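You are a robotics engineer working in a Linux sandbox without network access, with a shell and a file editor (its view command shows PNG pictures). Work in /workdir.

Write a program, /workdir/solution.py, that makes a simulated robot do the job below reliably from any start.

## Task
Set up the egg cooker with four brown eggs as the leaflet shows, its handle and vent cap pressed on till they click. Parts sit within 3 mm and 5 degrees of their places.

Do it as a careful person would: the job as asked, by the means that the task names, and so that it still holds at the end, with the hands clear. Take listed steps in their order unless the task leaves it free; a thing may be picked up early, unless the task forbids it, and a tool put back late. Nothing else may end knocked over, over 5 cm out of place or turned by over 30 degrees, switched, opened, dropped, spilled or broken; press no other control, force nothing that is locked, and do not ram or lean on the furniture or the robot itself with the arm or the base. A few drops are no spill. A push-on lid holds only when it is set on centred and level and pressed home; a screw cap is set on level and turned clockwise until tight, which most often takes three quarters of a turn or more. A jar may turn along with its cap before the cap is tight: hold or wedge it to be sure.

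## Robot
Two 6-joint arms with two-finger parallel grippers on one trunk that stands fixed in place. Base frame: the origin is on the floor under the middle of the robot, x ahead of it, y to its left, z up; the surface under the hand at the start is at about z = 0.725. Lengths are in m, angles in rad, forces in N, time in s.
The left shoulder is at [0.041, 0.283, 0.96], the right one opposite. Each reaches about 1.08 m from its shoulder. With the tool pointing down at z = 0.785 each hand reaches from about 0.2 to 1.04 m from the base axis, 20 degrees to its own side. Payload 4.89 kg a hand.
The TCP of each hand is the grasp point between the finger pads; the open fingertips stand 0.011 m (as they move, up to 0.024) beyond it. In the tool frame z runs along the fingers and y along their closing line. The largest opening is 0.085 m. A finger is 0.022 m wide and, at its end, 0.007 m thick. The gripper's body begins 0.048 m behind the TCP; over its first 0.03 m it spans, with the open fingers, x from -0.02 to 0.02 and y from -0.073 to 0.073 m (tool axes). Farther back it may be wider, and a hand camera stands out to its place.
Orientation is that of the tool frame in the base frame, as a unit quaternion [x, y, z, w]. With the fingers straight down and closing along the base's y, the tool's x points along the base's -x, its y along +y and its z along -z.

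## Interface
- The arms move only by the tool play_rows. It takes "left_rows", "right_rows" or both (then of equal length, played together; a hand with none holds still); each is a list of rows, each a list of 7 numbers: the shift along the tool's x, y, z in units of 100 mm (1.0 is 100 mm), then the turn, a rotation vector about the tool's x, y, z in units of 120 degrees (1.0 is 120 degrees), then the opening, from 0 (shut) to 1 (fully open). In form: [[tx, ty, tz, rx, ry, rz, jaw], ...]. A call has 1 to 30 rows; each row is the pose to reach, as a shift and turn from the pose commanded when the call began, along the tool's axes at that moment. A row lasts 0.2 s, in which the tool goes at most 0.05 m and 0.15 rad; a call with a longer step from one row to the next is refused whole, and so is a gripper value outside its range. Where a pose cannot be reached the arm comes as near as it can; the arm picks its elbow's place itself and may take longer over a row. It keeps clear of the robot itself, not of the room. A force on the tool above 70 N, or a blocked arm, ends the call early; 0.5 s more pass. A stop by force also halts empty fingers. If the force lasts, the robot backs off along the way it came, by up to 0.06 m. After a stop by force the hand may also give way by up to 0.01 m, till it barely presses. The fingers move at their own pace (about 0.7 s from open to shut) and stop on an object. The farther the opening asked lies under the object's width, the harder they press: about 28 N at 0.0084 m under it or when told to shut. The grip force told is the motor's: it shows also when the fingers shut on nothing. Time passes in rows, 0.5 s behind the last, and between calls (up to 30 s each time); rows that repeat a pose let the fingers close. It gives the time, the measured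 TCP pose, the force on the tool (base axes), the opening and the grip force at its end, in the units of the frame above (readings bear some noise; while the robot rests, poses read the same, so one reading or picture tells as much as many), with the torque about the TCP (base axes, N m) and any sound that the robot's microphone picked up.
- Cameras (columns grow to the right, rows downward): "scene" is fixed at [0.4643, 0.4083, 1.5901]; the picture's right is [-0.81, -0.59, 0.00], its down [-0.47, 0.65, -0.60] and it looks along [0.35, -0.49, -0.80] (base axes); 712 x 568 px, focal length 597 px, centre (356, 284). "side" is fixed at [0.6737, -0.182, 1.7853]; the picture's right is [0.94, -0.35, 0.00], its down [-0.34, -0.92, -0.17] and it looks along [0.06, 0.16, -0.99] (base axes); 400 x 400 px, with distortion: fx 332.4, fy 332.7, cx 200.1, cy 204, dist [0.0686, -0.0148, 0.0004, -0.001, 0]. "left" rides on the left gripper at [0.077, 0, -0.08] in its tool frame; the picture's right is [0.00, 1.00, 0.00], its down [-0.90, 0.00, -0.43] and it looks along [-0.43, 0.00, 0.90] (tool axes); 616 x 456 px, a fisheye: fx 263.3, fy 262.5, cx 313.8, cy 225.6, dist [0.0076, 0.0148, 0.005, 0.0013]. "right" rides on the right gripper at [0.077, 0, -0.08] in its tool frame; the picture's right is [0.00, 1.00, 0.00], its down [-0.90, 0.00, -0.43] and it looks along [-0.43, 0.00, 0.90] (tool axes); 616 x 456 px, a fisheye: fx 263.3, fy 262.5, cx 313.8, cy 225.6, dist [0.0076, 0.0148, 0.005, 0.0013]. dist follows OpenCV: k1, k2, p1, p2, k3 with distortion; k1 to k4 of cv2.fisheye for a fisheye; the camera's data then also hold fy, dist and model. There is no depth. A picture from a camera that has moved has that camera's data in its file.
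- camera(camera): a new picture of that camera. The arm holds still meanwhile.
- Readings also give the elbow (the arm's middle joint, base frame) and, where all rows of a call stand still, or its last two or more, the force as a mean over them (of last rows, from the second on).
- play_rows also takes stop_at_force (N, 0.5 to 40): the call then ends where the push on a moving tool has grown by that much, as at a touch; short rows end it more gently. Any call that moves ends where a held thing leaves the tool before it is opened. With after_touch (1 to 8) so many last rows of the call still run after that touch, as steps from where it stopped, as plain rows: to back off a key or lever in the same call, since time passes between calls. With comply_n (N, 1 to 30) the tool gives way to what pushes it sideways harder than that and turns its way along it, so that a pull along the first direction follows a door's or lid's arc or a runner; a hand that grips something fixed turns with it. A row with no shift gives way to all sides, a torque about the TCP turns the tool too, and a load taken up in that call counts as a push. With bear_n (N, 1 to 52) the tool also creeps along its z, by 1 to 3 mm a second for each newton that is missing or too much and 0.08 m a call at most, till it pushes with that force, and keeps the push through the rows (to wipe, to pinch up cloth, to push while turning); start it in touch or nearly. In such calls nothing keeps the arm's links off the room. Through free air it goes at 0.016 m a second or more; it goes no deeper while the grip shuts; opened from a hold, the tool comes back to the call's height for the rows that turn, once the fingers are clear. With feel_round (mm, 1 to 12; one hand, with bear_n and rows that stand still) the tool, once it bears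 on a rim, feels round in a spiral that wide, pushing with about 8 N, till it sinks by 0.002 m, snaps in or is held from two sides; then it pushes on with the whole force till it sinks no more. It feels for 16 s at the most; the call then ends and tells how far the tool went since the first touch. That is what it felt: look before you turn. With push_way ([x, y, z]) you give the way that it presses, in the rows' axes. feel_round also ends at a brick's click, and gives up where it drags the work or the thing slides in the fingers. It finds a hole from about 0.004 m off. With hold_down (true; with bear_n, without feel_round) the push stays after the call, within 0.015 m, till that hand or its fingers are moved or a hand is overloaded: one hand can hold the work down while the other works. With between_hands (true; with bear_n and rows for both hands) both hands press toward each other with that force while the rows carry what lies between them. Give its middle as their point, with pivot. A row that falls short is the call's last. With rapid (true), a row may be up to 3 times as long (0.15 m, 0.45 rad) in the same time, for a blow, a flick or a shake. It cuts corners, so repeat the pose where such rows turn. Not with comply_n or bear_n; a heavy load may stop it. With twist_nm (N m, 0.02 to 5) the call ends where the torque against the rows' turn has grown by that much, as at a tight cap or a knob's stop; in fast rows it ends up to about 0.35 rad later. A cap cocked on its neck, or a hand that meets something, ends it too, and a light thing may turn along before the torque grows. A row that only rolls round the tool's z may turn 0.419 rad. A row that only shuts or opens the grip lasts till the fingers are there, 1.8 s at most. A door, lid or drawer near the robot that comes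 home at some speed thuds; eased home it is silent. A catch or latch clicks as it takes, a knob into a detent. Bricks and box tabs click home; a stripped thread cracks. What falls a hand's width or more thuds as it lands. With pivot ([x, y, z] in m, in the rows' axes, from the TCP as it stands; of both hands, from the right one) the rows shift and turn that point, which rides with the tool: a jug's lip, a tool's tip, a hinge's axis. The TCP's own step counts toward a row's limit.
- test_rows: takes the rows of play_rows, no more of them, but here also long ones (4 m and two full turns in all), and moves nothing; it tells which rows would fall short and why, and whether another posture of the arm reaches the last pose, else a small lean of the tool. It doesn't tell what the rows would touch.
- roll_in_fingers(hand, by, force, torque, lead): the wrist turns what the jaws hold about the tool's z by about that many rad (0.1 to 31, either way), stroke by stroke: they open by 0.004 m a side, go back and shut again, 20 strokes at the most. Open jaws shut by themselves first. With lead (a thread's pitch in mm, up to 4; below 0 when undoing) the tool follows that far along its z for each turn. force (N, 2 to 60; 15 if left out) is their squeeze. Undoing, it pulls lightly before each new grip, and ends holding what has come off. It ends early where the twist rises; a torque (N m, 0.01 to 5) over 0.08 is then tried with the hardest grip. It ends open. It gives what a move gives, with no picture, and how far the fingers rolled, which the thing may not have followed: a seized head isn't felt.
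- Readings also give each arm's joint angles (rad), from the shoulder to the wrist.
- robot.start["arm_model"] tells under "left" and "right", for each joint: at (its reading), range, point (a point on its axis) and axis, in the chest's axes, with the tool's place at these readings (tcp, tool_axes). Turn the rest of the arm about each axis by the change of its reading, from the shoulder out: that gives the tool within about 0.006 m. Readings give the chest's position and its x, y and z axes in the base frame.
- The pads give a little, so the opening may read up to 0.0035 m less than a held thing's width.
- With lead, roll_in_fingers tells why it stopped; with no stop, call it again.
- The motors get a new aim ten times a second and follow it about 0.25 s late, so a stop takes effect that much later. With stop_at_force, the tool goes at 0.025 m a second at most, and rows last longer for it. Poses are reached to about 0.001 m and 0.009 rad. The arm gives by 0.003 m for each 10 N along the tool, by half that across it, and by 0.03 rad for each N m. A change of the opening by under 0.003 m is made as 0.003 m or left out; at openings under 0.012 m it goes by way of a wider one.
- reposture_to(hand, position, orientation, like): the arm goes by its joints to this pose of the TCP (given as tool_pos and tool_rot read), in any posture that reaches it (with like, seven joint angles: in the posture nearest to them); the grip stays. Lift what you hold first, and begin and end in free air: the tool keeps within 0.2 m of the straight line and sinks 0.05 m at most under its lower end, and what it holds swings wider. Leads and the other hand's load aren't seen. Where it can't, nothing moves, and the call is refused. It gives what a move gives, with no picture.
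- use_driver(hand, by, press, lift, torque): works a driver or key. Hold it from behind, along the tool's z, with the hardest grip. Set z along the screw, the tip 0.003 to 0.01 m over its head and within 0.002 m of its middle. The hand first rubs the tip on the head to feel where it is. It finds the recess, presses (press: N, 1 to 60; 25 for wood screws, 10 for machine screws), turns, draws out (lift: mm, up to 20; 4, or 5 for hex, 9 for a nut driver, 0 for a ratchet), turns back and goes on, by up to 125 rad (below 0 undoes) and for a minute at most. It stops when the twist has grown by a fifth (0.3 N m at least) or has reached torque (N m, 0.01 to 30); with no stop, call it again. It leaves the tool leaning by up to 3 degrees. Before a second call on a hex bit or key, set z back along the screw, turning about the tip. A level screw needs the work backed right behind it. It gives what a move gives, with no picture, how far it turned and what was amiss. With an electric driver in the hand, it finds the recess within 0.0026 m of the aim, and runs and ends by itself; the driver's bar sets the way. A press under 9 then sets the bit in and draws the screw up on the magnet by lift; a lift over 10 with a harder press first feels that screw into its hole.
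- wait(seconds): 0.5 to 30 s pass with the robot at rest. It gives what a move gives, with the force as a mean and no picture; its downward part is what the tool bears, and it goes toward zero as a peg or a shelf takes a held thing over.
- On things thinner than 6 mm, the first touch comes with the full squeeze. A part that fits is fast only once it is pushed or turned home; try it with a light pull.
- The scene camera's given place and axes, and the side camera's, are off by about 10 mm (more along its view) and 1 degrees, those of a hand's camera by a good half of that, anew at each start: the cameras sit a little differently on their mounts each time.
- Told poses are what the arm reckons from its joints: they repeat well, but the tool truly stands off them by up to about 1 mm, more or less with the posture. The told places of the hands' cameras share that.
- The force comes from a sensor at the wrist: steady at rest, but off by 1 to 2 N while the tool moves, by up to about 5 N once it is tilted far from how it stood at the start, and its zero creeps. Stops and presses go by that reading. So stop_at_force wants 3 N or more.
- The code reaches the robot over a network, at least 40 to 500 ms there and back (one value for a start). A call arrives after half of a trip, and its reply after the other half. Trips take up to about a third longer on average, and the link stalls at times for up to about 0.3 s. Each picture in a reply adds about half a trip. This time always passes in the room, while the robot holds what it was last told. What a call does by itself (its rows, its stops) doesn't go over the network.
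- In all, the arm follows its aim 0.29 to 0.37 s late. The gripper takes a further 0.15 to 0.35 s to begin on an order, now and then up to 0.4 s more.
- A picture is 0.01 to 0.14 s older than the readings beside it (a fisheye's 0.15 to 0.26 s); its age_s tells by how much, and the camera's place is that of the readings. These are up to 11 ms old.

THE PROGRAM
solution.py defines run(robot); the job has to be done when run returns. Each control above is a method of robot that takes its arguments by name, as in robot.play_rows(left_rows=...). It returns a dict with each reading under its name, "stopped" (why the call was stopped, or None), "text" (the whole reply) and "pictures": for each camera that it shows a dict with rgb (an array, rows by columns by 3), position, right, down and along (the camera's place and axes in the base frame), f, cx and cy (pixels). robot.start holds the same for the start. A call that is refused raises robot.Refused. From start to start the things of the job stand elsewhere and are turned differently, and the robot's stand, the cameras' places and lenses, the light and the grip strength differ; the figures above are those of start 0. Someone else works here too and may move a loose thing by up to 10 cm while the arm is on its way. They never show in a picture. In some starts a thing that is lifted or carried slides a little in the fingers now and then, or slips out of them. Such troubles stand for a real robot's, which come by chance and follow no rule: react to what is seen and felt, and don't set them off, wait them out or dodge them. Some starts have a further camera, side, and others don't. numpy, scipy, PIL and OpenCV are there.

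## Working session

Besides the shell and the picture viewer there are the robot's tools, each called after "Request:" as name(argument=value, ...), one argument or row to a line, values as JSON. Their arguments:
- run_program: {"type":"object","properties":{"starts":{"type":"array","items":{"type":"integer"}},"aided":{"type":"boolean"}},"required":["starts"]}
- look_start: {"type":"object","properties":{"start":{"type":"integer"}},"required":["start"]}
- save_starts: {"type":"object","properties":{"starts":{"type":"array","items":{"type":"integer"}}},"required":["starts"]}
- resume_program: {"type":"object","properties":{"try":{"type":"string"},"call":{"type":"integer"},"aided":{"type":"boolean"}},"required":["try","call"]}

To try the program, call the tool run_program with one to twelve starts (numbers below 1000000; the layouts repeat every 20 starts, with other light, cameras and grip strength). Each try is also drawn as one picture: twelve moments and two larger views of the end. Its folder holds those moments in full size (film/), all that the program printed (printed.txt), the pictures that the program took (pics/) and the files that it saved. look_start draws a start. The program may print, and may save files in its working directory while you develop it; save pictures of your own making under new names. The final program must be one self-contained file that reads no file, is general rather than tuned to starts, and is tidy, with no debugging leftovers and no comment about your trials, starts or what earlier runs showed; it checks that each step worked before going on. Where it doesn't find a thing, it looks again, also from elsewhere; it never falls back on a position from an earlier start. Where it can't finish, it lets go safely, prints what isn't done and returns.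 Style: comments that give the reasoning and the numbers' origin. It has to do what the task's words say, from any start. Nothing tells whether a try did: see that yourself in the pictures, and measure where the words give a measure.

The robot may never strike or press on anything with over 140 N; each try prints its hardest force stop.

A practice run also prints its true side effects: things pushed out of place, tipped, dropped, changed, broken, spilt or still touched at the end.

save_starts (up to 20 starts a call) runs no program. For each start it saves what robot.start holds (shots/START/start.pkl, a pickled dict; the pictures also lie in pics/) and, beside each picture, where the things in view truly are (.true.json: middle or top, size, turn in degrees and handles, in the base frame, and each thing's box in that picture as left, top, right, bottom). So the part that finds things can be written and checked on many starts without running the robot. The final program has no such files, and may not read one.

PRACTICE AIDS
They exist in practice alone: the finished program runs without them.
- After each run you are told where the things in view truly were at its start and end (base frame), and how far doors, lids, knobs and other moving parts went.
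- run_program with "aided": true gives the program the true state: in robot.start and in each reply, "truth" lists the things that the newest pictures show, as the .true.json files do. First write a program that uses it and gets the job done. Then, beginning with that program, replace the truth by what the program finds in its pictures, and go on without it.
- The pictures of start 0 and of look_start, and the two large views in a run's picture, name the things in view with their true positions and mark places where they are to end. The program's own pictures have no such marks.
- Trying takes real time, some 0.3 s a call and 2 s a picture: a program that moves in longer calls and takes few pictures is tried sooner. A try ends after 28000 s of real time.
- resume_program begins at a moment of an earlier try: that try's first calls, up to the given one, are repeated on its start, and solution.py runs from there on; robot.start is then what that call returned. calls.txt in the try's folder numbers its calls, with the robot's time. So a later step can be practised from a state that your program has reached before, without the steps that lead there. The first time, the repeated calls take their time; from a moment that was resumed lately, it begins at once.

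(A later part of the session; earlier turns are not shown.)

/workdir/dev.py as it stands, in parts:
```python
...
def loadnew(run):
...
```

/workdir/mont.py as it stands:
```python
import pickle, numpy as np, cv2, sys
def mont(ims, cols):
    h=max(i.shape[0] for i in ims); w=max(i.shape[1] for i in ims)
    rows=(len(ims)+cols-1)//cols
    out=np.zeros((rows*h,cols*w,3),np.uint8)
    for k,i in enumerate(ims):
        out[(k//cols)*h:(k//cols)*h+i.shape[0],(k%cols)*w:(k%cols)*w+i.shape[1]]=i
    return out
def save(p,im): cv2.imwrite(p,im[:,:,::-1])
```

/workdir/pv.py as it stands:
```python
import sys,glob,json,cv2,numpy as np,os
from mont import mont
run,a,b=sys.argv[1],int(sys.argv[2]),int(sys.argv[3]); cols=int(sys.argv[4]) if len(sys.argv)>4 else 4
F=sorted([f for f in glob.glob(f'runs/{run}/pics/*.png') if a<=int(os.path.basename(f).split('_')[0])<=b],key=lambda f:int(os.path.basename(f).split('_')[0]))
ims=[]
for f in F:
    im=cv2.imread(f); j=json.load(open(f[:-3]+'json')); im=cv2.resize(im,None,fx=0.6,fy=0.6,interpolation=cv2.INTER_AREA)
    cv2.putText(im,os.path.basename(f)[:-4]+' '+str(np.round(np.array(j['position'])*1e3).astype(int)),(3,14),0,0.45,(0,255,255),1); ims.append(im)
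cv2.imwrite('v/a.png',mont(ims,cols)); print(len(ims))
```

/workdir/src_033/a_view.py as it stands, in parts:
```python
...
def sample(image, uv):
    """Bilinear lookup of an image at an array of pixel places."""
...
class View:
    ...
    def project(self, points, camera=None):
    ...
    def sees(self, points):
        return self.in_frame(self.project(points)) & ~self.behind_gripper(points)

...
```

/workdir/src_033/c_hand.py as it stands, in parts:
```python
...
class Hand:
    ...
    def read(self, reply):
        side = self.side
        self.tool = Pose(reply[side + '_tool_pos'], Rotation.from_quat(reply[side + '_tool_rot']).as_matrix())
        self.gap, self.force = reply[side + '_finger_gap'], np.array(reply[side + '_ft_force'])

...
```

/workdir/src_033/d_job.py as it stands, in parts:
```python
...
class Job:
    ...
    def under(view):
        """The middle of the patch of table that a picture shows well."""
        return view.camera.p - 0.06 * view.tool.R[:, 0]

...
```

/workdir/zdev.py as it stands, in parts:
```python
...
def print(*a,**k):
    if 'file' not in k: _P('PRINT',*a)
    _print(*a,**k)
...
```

Request:
run_program(
  starts=[214,215,219,217],
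  aided=true,
)

```text
start 214: the program ran to its end; ended at 561 s after 300 calls; force stops 0; side effects: none; picture: runs/035_start214/film.png
truly, at the start (base frame, m): egg cooker base middle [0.853, -0.05, 0.757], turned -92.0 degrees; egg rack middle [0.878, 0.212, 0.745], turned -97.0 degrees; brown egg middle [0.693, 0.284, 0.767], turned -97.0 degrees; brown egg middle [0.768, 0.274, 0.767], turned -97.0 degrees; brown egg middle [0.683, 0.21, 0.767], turned -97.0 degrees; brown egg middle [0.758, 0.2, 0.767], turned -97.0 degrees; dome lid middle [0.88, -0.296, 0.786], turned -86.0 degrees; rack handle middle [0.721, -0.247, 0.769], turned -86.0 degrees; steam vent cap middle [0.729, -0.356, 0.745], turned -86.0 degrees; grey prep board middle [0.82, -0.3, 0.735], turned -86.0 degrees; white prep board middle [0.805, 0.232, 0.741], turned -97.0 degrees
truly, at the end (base frame, m): egg cooker base middle [0.775, -0.054, 0.757], turned -96.0 degrees; egg rack middle [0.776, -0.054, 0.787], turned -95.0 degrees; brown egg middle [0.81, -0.026, 0.809], turned -58.0 degrees; brown egg middle [0.748, -0.02, 0.809], turned -151.0 degrees; brown egg middle [0.805, -0.088, 0.809], turned -148.0 degrees; brown egg middle [0.742, -0.083, 0.809], turned -58.0 degrees; dome lid middle [0.776, -0.054, 0.834], turned -86.0 degrees; rack handle middle [0.776, -0.054, 0.823], turned -81.0 degrees; steam vent cap middle [0.776, -0.054, 0.891], turned -80.0 degrees; white prep board middle [0.805, 0.232, 0.741], turned -97.0 degrees; grey prep board middle [0.82, -0.3, 0.735], turned -86.0 degrees; yellow beaker middle [0.885, -0.55, 0.769], turned -90.0 degrees
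handle into the rack: the handle slipped out of the fingers
The egg cooker is set up.

start 215: the program ran to its end; ended at 437 s after 276 calls; force stops 0; side effects: none; picture: runs/035_start215/film.png
truly, at the start (base frame, m): egg cooker base middle [0.809, -0.021, 0.757], turned -88.0 degrees; egg rack middle [0.815, 0.22, 0.745], turned -92.0 degrees; brown egg middle [0.625, 0.275, 0.767], turned -92.0 degrees; brown egg middle [0.699, 0.272, 0.767], turned -92.0 degrees; brown egg middle [0.622, 0.2, 0.767], turned -92.0 degrees; brown egg middle [0.697, 0.197, 0.767], turned -92.0 degrees; dome lid middle [0.881, -0.328, 0.786], turned -87.0 degrees; rack handle middle [0.723, -0.277, 0.769], turned -87.0 degrees; steam vent cap middle [0.729, -0.387, 0.745], turned -87.0 degrees; white prep board middle [0.741, 0.233, 0.741], turned -92.0 degrees; grey prep board middle [0.821, -0.331, 0.735], turned -87.0 degrees; yellow beaker middle [0.885, -0.55, 0.769], turned -90.0 degrees
truly, at the end (base frame, m): egg cooker base middle [0.793, -0.02, 0.757], turned -87.0 degrees; egg rack middle [0.794, -0.02, 0.787], turned -87.0 degrees; brown egg middle [0.824, 0.013, 0.809], turned -44.0 degrees; brown egg middle [0.827, -0.05, 0.809], turned -134.0 degrees; brown egg middle [0.764, -0.053, 0.809], turned -44.0 degrees; brown egg middle [0.761, 0.01, 0.809], turned -140.0 degrees; dome lid middle [0.794, -0.021, 0.834], turned -87.0 degrees; rack handle middle [0.794, -0.02, 0.823], turned -87.0 degrees; steam vent cap middle [0.794, -0.021, 0.891], turned -87.0 degrees; white prep board middle [0.741, 0.233, 0.741], turned -92.0 degrees; grey prep board middle [0.821, -0.331, 0.735], turned -87.0 degrees; yellow beaker middle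 [0.885, -0.55, 0.769], turned -90.0 degrees
The egg cooker is set up.

start 219: the program ran to its end; ended at 472 s after 290 calls; force stops 0; side effects: none; picture: runs/035_start219/film.png
truly, at the start (base frame, m): egg cooker base middle [0.819, -0.056, 0.757], turned -77.0 degrees; egg rack middle [0.864, 0.232, 0.745], turned -84.0 degrees; brown egg middle [0.668, 0.259, 0.767], turned -84.0 degrees; brown egg middle [0.742, 0.267, 0.767], turned -84.0 degrees; brown egg middle [0.676, 0.185, 0.767], turned -84.0 degrees; brown egg middle [0.75, 0.192, 0.767], turned -84.0 degrees; dome lid middle [0.83, -0.313, 0.786], turned -87.0 degrees; rack handle middle [0.672, -0.262, 0.769], turned -87.0 degrees; steam vent cap middle [0.678, -0.372, 0.745], turned -87.0 degrees; grey prep board middle [0.77, -0.317, 0.735], turned -87.0 degrees; white prep board middle [0.789, 0.234, 0.741], turned -84.0 degrees; yellow beaker middle [0.885, -0.55, 0.769], turned -90.0 degrees
truly, at the end (base frame, m): egg cooker base middle [0.772, -0.061, 0.757], turned -81.0 degrees; egg rack middle [0.773, -0.062, 0.787], turned -81.0 degrees; brown egg middle [0.799, -0.026, 0.809], turned -27.0 degrees; brown egg middle [0.809, -0.088, 0.809], turned -121.0 degrees; brown egg middle [0.737, -0.036, 0.809], turned -121.0 degrees; brown egg middle [0.747, -0.098, 0.809], turned -31.0 degrees; dome lid middle [0.772, -0.062, 0.834], turned -87.0 degrees; rack handle middle [0.773, -0.062, 0.823], turned -71.0 degrees; steam vent cap middle [0.772, -0.062, 0.891], turned -78.0 degrees; grey prep board middle [0.77, -0.317, 0.735], turned -87.0 degrees; white prep board middle [0.789, 0.234, 0.741], turned -84.0 degrees; yellow beaker middle [0.885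, -0.55, 0.769], turned -90.0 degrees
vent cap onto the lid: the cap slipped out of the fingers
The egg cooker is set up.

start 217: the program ran to its end; ended at 567 s after 379 calls; force stops 0; side effects: none; picture: runs/035_start217/film.png
truly, at the start (base frame, m): egg cooker base middle [0.864, -0.015, 0.757], turned -80.0 degrees; egg rack middle [0.895, 0.236, 0.745], turned -91.0 degrees; brown egg middle [0.703, 0.287, 0.767], turned -91.0 degrees; brown egg middle [0.778, 0.286, 0.767], turned -91.0 degrees; brown egg middle [0.702, 0.212, 0.767], turned -91.0 degrees; brown egg middle [0.777, 0.211, 0.767], turned -91.0 degrees; dome lid middle [0.811, -0.304, 0.786], turned -89.0 degrees; rack handle middle [0.655, -0.246, 0.769], turned -89.0 degrees; steam vent cap middle [0.657, -0.356, 0.745], turned -89.0 degrees; white prep board middle [0.82, 0.248, 0.741], turned -91.0 degrees; grey prep board middle [0.751, -0.305, 0.735], turned -89.0 degrees
truly, at the end (base frame, m): egg cooker base middle [0.8, -0.017, 0.757], turned -81.0 degrees; egg rack middle [0.799, -0.017, 0.787], turned -81.0 degrees; brown egg middle [0.825, 0.019, 0.809], turned -39.0 degrees; brown egg middle [0.773, -0.053, 0.809], turned -40.0 degrees; brown egg middle [0.835, -0.043, 0.809], turned -125.0 degrees; brown egg middle [0.763, 0.009, 0.809], turned -126.0 degrees; dome lid middle [0.8, -0.018, 0.834], turned -89.0 degrees; rack handle middle [0.799, -0.017, 0.823], turned -89.0 degrees; steam vent cap middle [0.8, -0.018, 0.891], turned -80.0 degrees; grey prep board middle [0.751, -0.305, 0.735], turned -89.0 degrees; white prep board middle [0.82, 0.248, 0.741], turned -91.0 degrees; yellow beaker middle [0.885, -0.55, 0.769], turned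 -90.0 degrees
rack into the base: the rack is off its place
rack into the base: the rack is off its place
rack into the base: the rack is off its place
The egg cooker is set up.
```

```bash
cd /workdir && python3 pv.py 034_start215 268 352 5
```

```text
28
```

View /workdir/v/a.png

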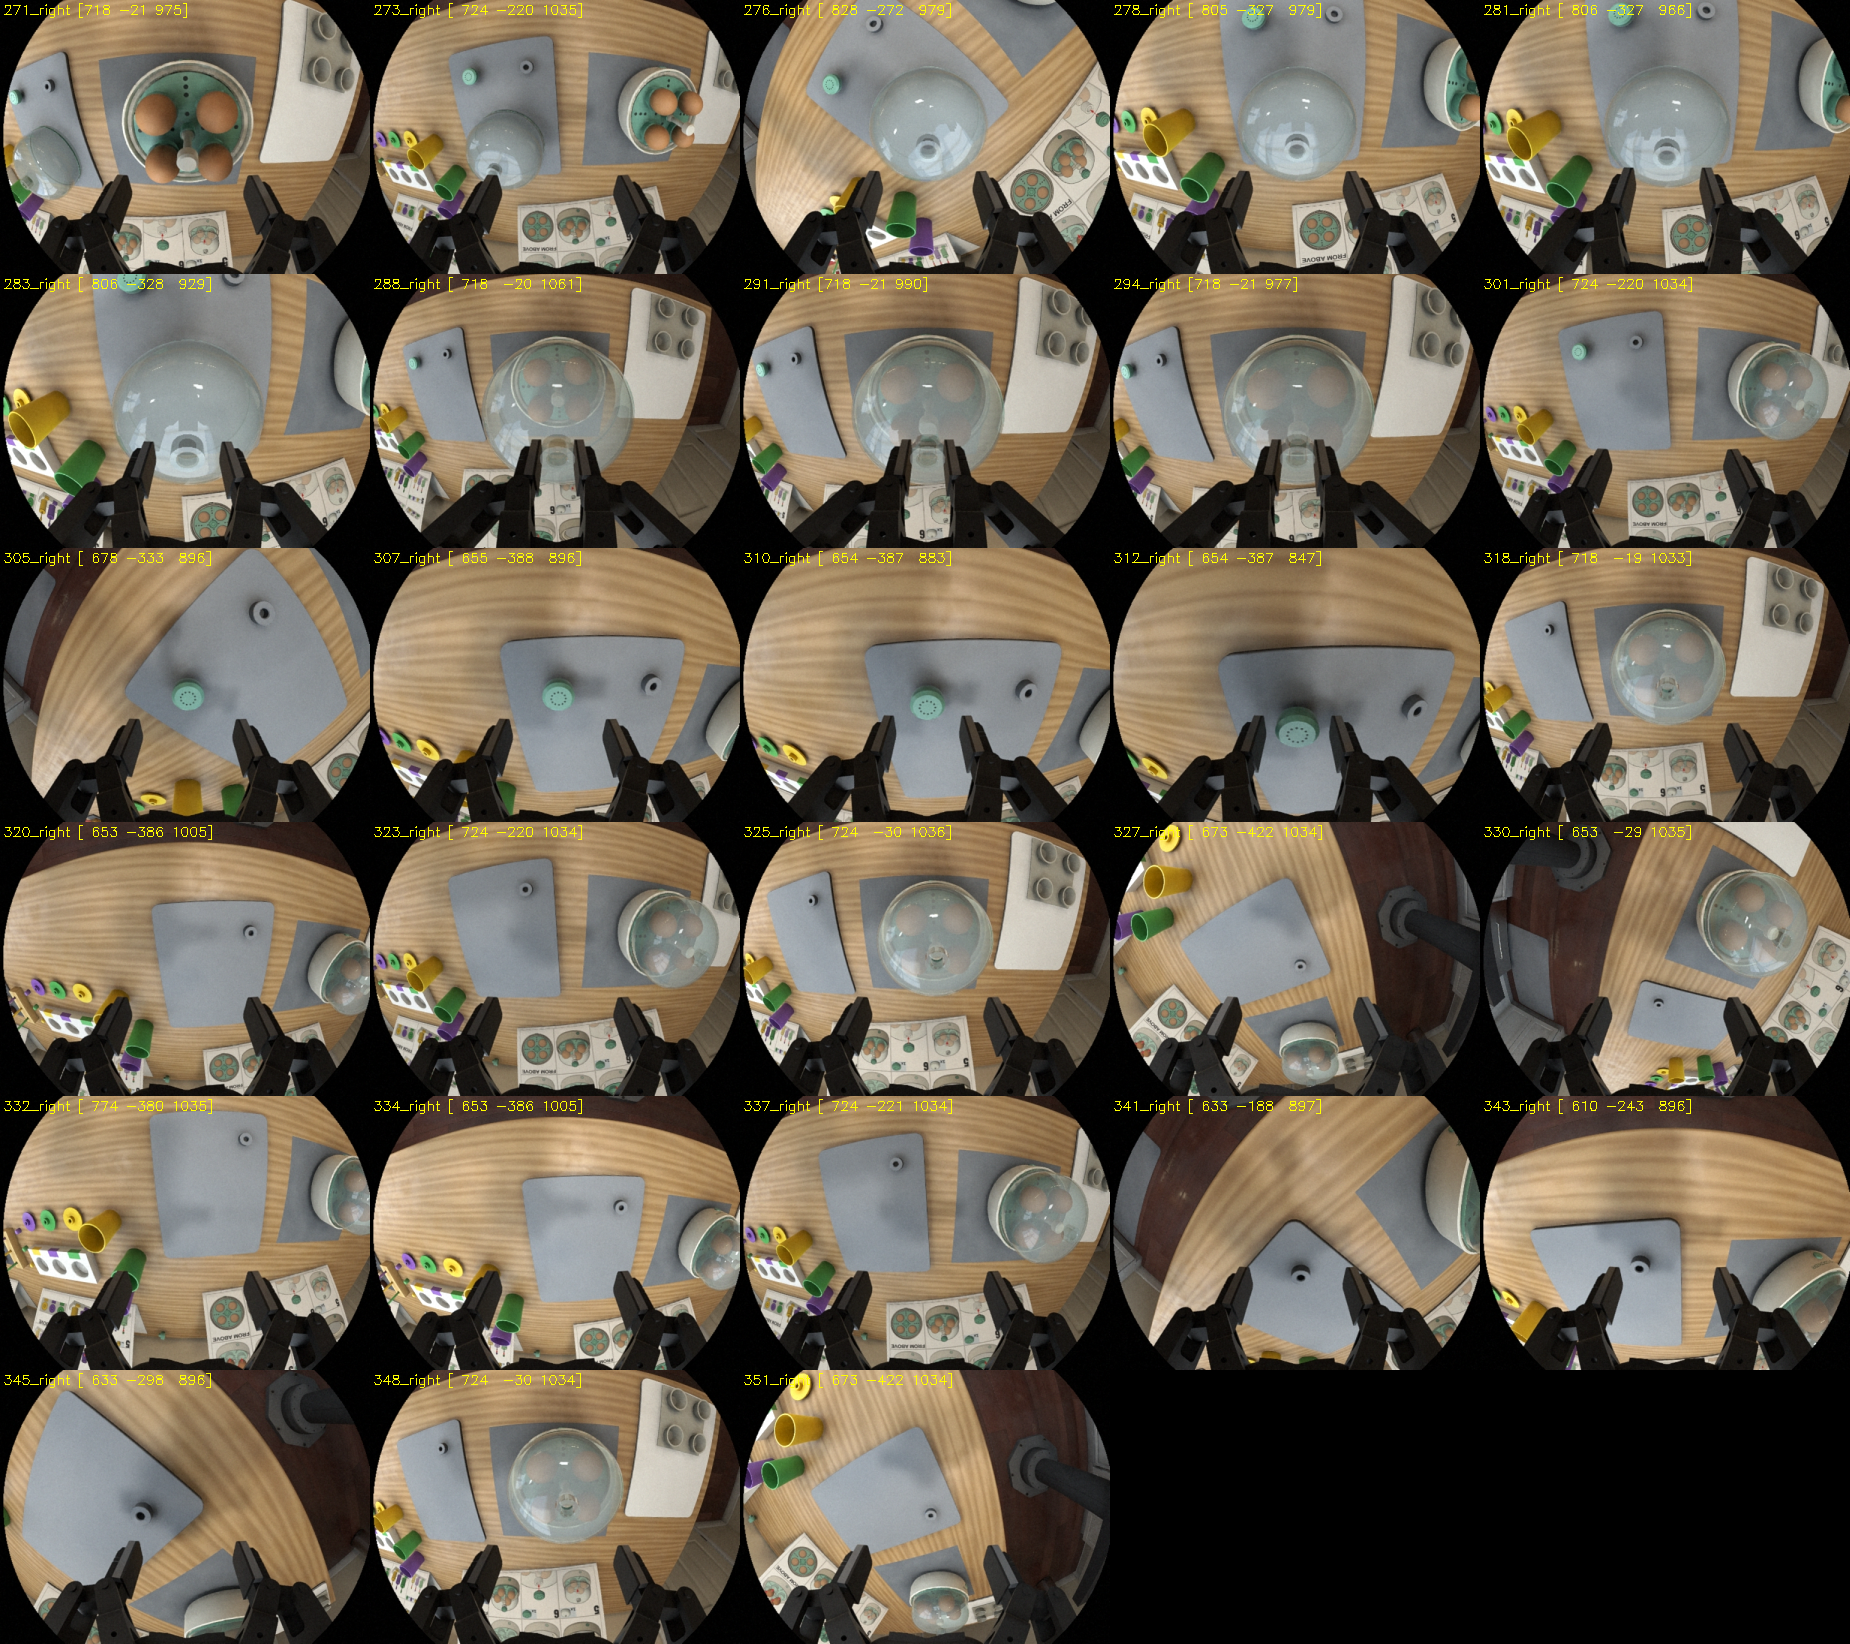

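```bash
cd /workdir && cat > u13.py <<'E'
exec(open('dev.py').read())
import collections
R=collections.defaultdict(list)
for run in sorted(glob.glob('runs/02[0-9]*')+glob.glob('runs/03*')):
    if not os.path.exists(run+'/log.pkl'): continue
    try: V=loadnew(run)
    except AssertionError: continue
    idx=[i for i,e in enumerate(V.L) if e['truth'] and e['p'][2]>0.92 and e['gap']>0.08 and e['tag'] in('put_cap','put_handle','put_egg')]
    for i in idx[::max(1,len(idx)//6)]+idx[-2:]:
        v=V[i]
        for t in v.e['truth']:
            c=np.array(t['centre'])
            if c[2]>0.78 or np.abs(c-Job.under(v))[0]>0.22 or np.abs(c-Job.under(v))[1]>0.25: continue
            n=t['name']
            if n=='steam vent cap': c=c+[0,0,0.004]
            if n=='rack handle' and t['tilt']<20: c=c+[0,0,0.026]
            if not v.sees(c+np.array([[0,0,0],[.01,0,0],[-.01,0,0],[0,.01,0],[0,-.01,0]])).all(): continue
            r,g,b=sample(cv2.GaussianBlur(v.log,(0,0),2),v.project(c[None]))[0]
            R[n].append((g-r,g-b,g))
for n,x in R.items():
    x=np.array(x); print(f'{n:22s}',len(x),'G-R',np.percentile(x[:,0],[0,2,50,98,100]),'G-B',np.percentile(x[:,1],[0,2,50,98,100]))
E
timeout 550 python3 u13.py
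```

```text
egg cooker base        558 G-R [-0.17 -0.12  0.07  0.4   0.44] G-B [-0.04 -0.02  0.08  0.2   0.27]
rack handle            154 G-R [-0.14 -0.1  -0.02  0.03  0.04] G-B [0.   0.01 0.05 0.14 0.15]
steam vent cap         341 G-R [0.07 0.14 0.26 0.33 0.34] G-B [0.02 0.04 0.1  0.16 0.19]
grey prep board        383 G-R [-0.07 -0.06  0.02  0.09  0.3 ] G-B [-0.08 -0.06 -0.    0.08  0.14]
brown egg              642 G-R [-0.43 -0.4  -0.33 -0.23 -0.2 ] G-B [0.24 0.27 0.35 0.43 0.47]
white prep board       347 G-R [-0.12 -0.09 -0.03  0.07  0.08] G-B [-0.02 -0.02  0.04  0.12  0.18]
yellow beaker          31 G-R [-0.33 -0.33 -0.26 -0.23 -0.21] G-B [0.94 1.02 1.17 1.38 1.38]
green beaker           1 G-R [0.43 0.43 0.43 0.43 0.43] G-B [0.68 0.68 0.68 0.68 0.68]
yellow beaker lid      1 G-R [-0.18 -0.18 -0.18 -0.18 -0.18] G-B [0.97 0.97 0.97 0.97 0.97]
```

```bash
cd /workdir && awk '/STEP put_handle/{exit} 1' runs/035_start217/trace.txt | grep -v "    play\|scan" | cut -c1-190 | head -90; grep -h RACKERR runs/03[0-5]*/trace.txt | awk '{print $3,$4,$5,$6}' | tr -d '[]' | sort -n | awk '{a[NR]=$0} END{for(i=NR-14;i<=NR;i++)print a[i]; print NR}'
```

```text
   0.0 STEP put_rack (0,) call None
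   4.2   look #0 call 3 left [799.7 220.0 955.1] yaw 0
   9.2   look #1 call 6 left [898.1 245.1 848.0] yaw 0
  12.1   look #2 call 8 left [897.4 241.2 848.1] yaw 52
  16.0   look #3 call 10 left [897.4 241.4 833.0] yaw -52
  18.6   look #4 call 12 left [897.0 241.4 818.3] yaw 0
  18.6   calib ('[-0.5 -4.4 4.7]', '[894.8 236.2 733.0] lean[0.1 0.0] yaw 0.5', '| err[-0.2 0.2 0.0] ttilt 0 tyaw -1')
  22.5   look #5 call 15 left [799.7 220.4 955.0] yaw -0
  26.6   look #6 call 17 left [800.1 29.8 954.5] yaw -0
  30.0   look #7 call 19 left [825.9 7.5 885.2] yaw -0
  30.0     fit base [7] sup 0.82 seen 0.94 [864.2 -13.8 724.9] lean[0.0 0.0] yaw -0.0 | err[0.2 1.2 -0.1] ttilt 0 tyaw 10
  47.1   look #8 call 26 left [798.1 -13.3 884.7] yaw 0
  47.1     fit base [8] sup 0.96 seen 1.00 [799.9 -16.9 724.7] lean[0.0 0.0] yaw 0.0 | err[-0.1 0.1 -0.3] ttilt 0 tyaw 9
  49.0   look #9 call 28 left [679.6 -17.1 875.1] yaw 0
  49.0     fit base [9] sup 0.85 seen 0.95 [799.6 -14.1 724.8] lean[0.0 0.0] yaw -0.0 | err[-0.4 2.9 -0.2] ttilt 0 tyaw 9
  49.0   button 10.9 | err[-0.4 2.9 0.0] ttilt 0 tyaw 9
  50.7   look #10 call 30 left [681.9 -37.2 874.4] yaw 11
  50.7     fit base [10] sup 0.86 seen 0.93 [799.2 -14.5 724.8] lean[0.0 0.0] yaw -0.0 | err[-0.8 2.5 -0.2] ttilt 0 tyaw 9
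  50.7   button 10.3 | err[-0.8 2.5 0.0] ttilt 0 tyaw 9
  50.7   CLOSE_IN rack yaw 1 lean 0 clear 40
  58.2   look #11 call 34 left [894.4 236.5 799.4] yaw 1
  58.2     dots 11 13 [894.8 236.5 732.8] lean[0.1 0.0] yaw 0.5 | err[-0.2 0.5 -0.2] ttilt 0 tyaw -1
  61.1   look #12 call 36 left [894.7 236.5 763.5] yaw 1
  61.1     dots 12 9 [895.2 236.5 732.9] lean[0.1 0.0] yaw 0.5 | err[0.2 0.5 -0.1] ttilt 0 tyaw -1
  63.0   GRIPPED rack lean 0
  69.8   look #13 call 41 left [797.8 -14.2 837.0] yaw 10
  69.8     dots 13 9 [798.2 -14.0 806.5] lean[0.1 -0.1] yaw 9.7 | err[0.2 1.0 -0.5] ttilt 0 tyaw 8
  69.8   HOLD rack [-0.3 0.2 30.5] tilt 179.6 to -154.5 | err[0.2 1.0 -0.5] ttilt 0 tyaw 8
  69.8     fit base [13] sup 0.99 seen 0.47 [800.3 -16.2 725.1] lean[0.0 0.0] yaw 0.0 | err[0.3 0.8 0.1] ttilt 0 tyaw 9
  72.9   look #14 call 44 left [800.0 -16.0 822.9] yaw 11
  72.9     dots 14 10 [800.4 -15.8 792.6] lean[0.3 -0.2] yaw 10.2 | err[0.4 0.2 0.6] ttilt 0 tyaw 9
  72.9   HOLD rack [-0.3 0.2 30.3] tilt 179.4 to -153.8 | err[0.4 0.2 0.6] ttilt 0 tyaw 9
  72.9     fit base [14] sup 0.98 seen 0.55 [800.5 -16.5 725.2] lean[0.0 0.0] yaw -0.0 | err[0.5 0.5 0.2] ttilt 0 tyaw 9
  77.0   look #15 call 47 left [799.4 -16.6 805.8] yaw 11
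  77.0     dots 15 9 [799.9 -16.4 775.4] lean[0.3 0.1] yaw 10.2 | err[-0.0 0.6 0.4] ttilt 0 tyaw 9
  77.0   HOLD rack [-0.2 0.2 30.4] tilt 179.1 to -166.5 | err[-0.0 0.6 0.4] ttilt 0 tyaw 9
  81.7   look #16 call 51 left [800.7 -16.3 895.0] yaw 0
  81.7     dots 16 13 [799.4 -16.9 775.0] lean[0.3 0.2] yaw 10.2 | err[-0.5 0.2 0.0] ttilt 0 tyaw 9
  81.7     fit base [16] sup 0.97 seen 1.00 [799.9 -17.2 724.7] lean[0.0 0.0] yaw -0.0 | err[-0.1 -0.2 -0.3] ttilt 0 tyaw 9
  83.9   look #17 call 53 left [679.8 -17.7 874.7] yaw 0
  83.9     fit base [17] sup 0.85 seen 0.95 [799.3 -14.2 724.8] lean[0.0 0.0] yaw 0.0 | err[-0.7 2.8 -0.2] ttilt 0 tyaw 9
  83.9   button 10.9 | err[-0.7 2.8 0.0] ttilt 0 tyaw 9
  85.6   look #18 call 55 left [681.5 -37.5 874.9] yaw 11
  85.6     fit base [18] sup 0.86 seen 0.93 [799.1 -14.3 724.9] lean[0.0 0.0] yaw -0.0 | err[-0.9 2.7 -0.1] ttilt 0 tyaw 9
  85.6   button 10.5 | err[-0.9 2.7 0.0] ttilt 0 tyaw 9
  85.6   RACKERR [2.6 0.0 0.4 0.2]
  85.6 PRINT rack into the base: the rack is off its place
  85.6 STEP put_rack (1,) call 55
  87.8   look #19 call 57 left [799.4 -14.2 894.4] yaw 0
  87.8     dots 19 13 [799.5 -17.0 775.1] lean[0.2 0.3] yaw 10.2 | err[-0.5 0.0 0.1] ttilt 0 tyaw 9
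  87.8     fit base [19] sup 0.98 seen 1.00 [800.0 -17.3 724.8] lean[0.0 -0.0] yaw -0.0 | err[-0.0 -0.3 -0.2] ttilt 0 tyaw 9
  89.9   look #20 call 59 left [679.7 -17.5 875.0] yaw 0
  89.9     fit base [20] sup 0.86 seen 0.94 [799.5 -13.9 724.9] lean[0.0 0.0] yaw 0.0 | err[-0.5 3.1 -0.1] ttilt 0 tyaw 9
  89.9   button 10.9 | err[-0.5 3.1 0.0] ttilt 0 tyaw 9
  91.7   look #21 call 61 left [681.5 -36.8 874.5] yaw 11
  91.7     fit base [21] sup 0.86 seen 0.93 [799.4 -14.1 724.9] lean[0.0 0.0] yaw -0.0 | err[-0.6 2.9 -0.1] ttilt 0 tyaw 9
  91.7   button 10.3 | err[-0.6 2.9 0.0] ttilt 0 tyaw 9
  91.7   RACKERR [2.9 0.1 0.4 0.1]
  91.7   CLOSE_IN rack yaw 10 lean 0 clear -7
  96.1   look #22 call 65 left [799.6 -16.9 842.4] yaw 10
  96.1     dots 22 12 [800.0 -16.5 775.0] lean[0.2 0.3] yaw 10.1 | err[0.0 0.5 0.0] ttilt 0 tyaw 9
  99.0   look #23 call 67 left [800.5 -16.7 805.8] yaw 10
  99.0     dots 23 9 [799.8 -16.5 775.2] lean[0.2 0.3] yaw 10.2 | err[-0.1 0.6 0.2] ttilt 0 tyaw 9
 100.7   GRIPPED rack lean 0
 105.1   look #24 call 72 left [799.8 -14.2 829.1] yaw 10
 105.1     dots 24 9 [799.3 -14.2 798.4] lean[0.3 0.2] yaw 10.2 | err[0.3 -0.1 0.4] ttilt 0 tyaw 9
 105.1   HOLD rack [0.6 0.2 30.7] tilt 179.5 to 171.7 | err[0.3 -0.2 0.4] ttilt 0 tyaw 9
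 105.1     fit base [24] sup 0.96 seen 0.51 [800.2 -16.9 725.1] lean[0.0 0.0] yaw 0.0 | err[0.2 0.1 0.1] ttilt 0 tyaw 9
 107.8   look #25 call 75 left [800.1 -16.8 824.0] yaw 10
 107.8     dots 25 9 [799.7 -16.5 793.3] lean[0.1 -0.3] yaw 10.2 | err[-0.3 0.4 0.3] ttilt 0 tyaw 9
 107.8   HOLD rack [0.6 0.2 30.7] tilt 179.5 to -179.3 | err[-0.3 0.4 0.3] ttilt 0 tyaw 9
 107.8     fit base [25] sup 0.98 seen 0.54 [800.0 -16.8 725.2] lean[0.0 0.0] yaw 0.0 | err[0.0 0.2 0.2] ttilt 0 tyaw 9
 112.1   look #26 call 78 left [801.1 -17.1 805.7] yaw 10
 112.1     dots 26 9 [800.6 -17.1 775.0] lean[0.2 0.2] yaw 10.1 | err[0.6 -0.0 0.0] ttilt 0 tyaw 9
 112.1   HOLD rack [0.7 0.1 30.7] tilt 179.4 to 165.6 | err[0.7 -0.0 0.0] ttilt 0 tyaw 9
 117.4   look #27 call 82 left [799.1 -16.5 895.0] yaw 0
 117.4     dots 27 13 [799.8 -17.2 775.0] lean[0.3 0.2] yaw 10.1 | err[-0.1 -0.2 -0.0] ttilt 0 tyaw 9
 117.4     fit base [27] sup 0.98 seen 1.00 [799.7 -17.2 724.8] lean[0.0 0.0] yaw -0.0 | err[-0.3 -0.2 -0.2] ttilt 0 tyaw 9
 119.5   look #28 call 84 left [679.8 -17.3 874.7] yaw -0
 119.5     fit base [28] sup 0.85 seen 0.94 [799.6 -14.8 724.8] lean[0.0 0.0] yaw -0.0 | err[-0.4 2.2 -0.2] ttilt 0 tyaw 9
 119.5   button 10.7 | err[-0.4 2.2 0.0] ttilt 0 tyaw 9
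 121.3   look #29 call 86 left [681.9 -37.3 875.1] yaw 11
 121.3     fit base [29] sup 0.86 seen 0.93 [799.2 -14.3 724.8] lean[0.0 0.0] yaw -0.0 | err[-0.8 2.7 -0.2] ttilt 0 tyaw 9
 121.3   button 10.4 | err[-0.8 2.7 0.0] ttilt 0 tyaw 9
 121.3   RACKERR [2.9 0.0 0.4 0.3]
 121.3 PRINT rack into the base: the rack is off its place
 121.3 STEP put_rack (2,) call 86
 123.4   look #30 call 88 left [798.4 -14.3 894.7] yaw 0
 123.4     dots 30 13 [799.9 -17.0 775.1] lean[0.2 0.2] yaw 10.1 | err[-0.0 0.0 0.1] ttilt 0 tyaw 9
 123.4     fit base [30] sup 0.97 seen 1.00 [800.0 -17.1 724.8] lean[0.0 -0.0] yaw -0.0 | err[-0.0 -0.1 -0.2] ttilt 0 tyaw 9
0.5 0.1 0.2 0.1
0.5 0.1 0.3 0.1
0.5 0.2 0.3 0.2
0.6 0.0 0.1 0.0
0.6 0.0 0.1 0.3
0.6 0.0 0.2 0.2
0.6 0.1 0.4 0.1
2.4 0.3 0.4 0.2
2.5 0.1 0.4 0.0
2.6 0.0 0.4 0.2
2.9 0.0 0.4 0.3
2.9 0.1 0.3 0.3
2.9 0.1 0.4 0.1
3.0 0.0 0.2 0.2
3.2 0.2 0.3 0.1
41
```

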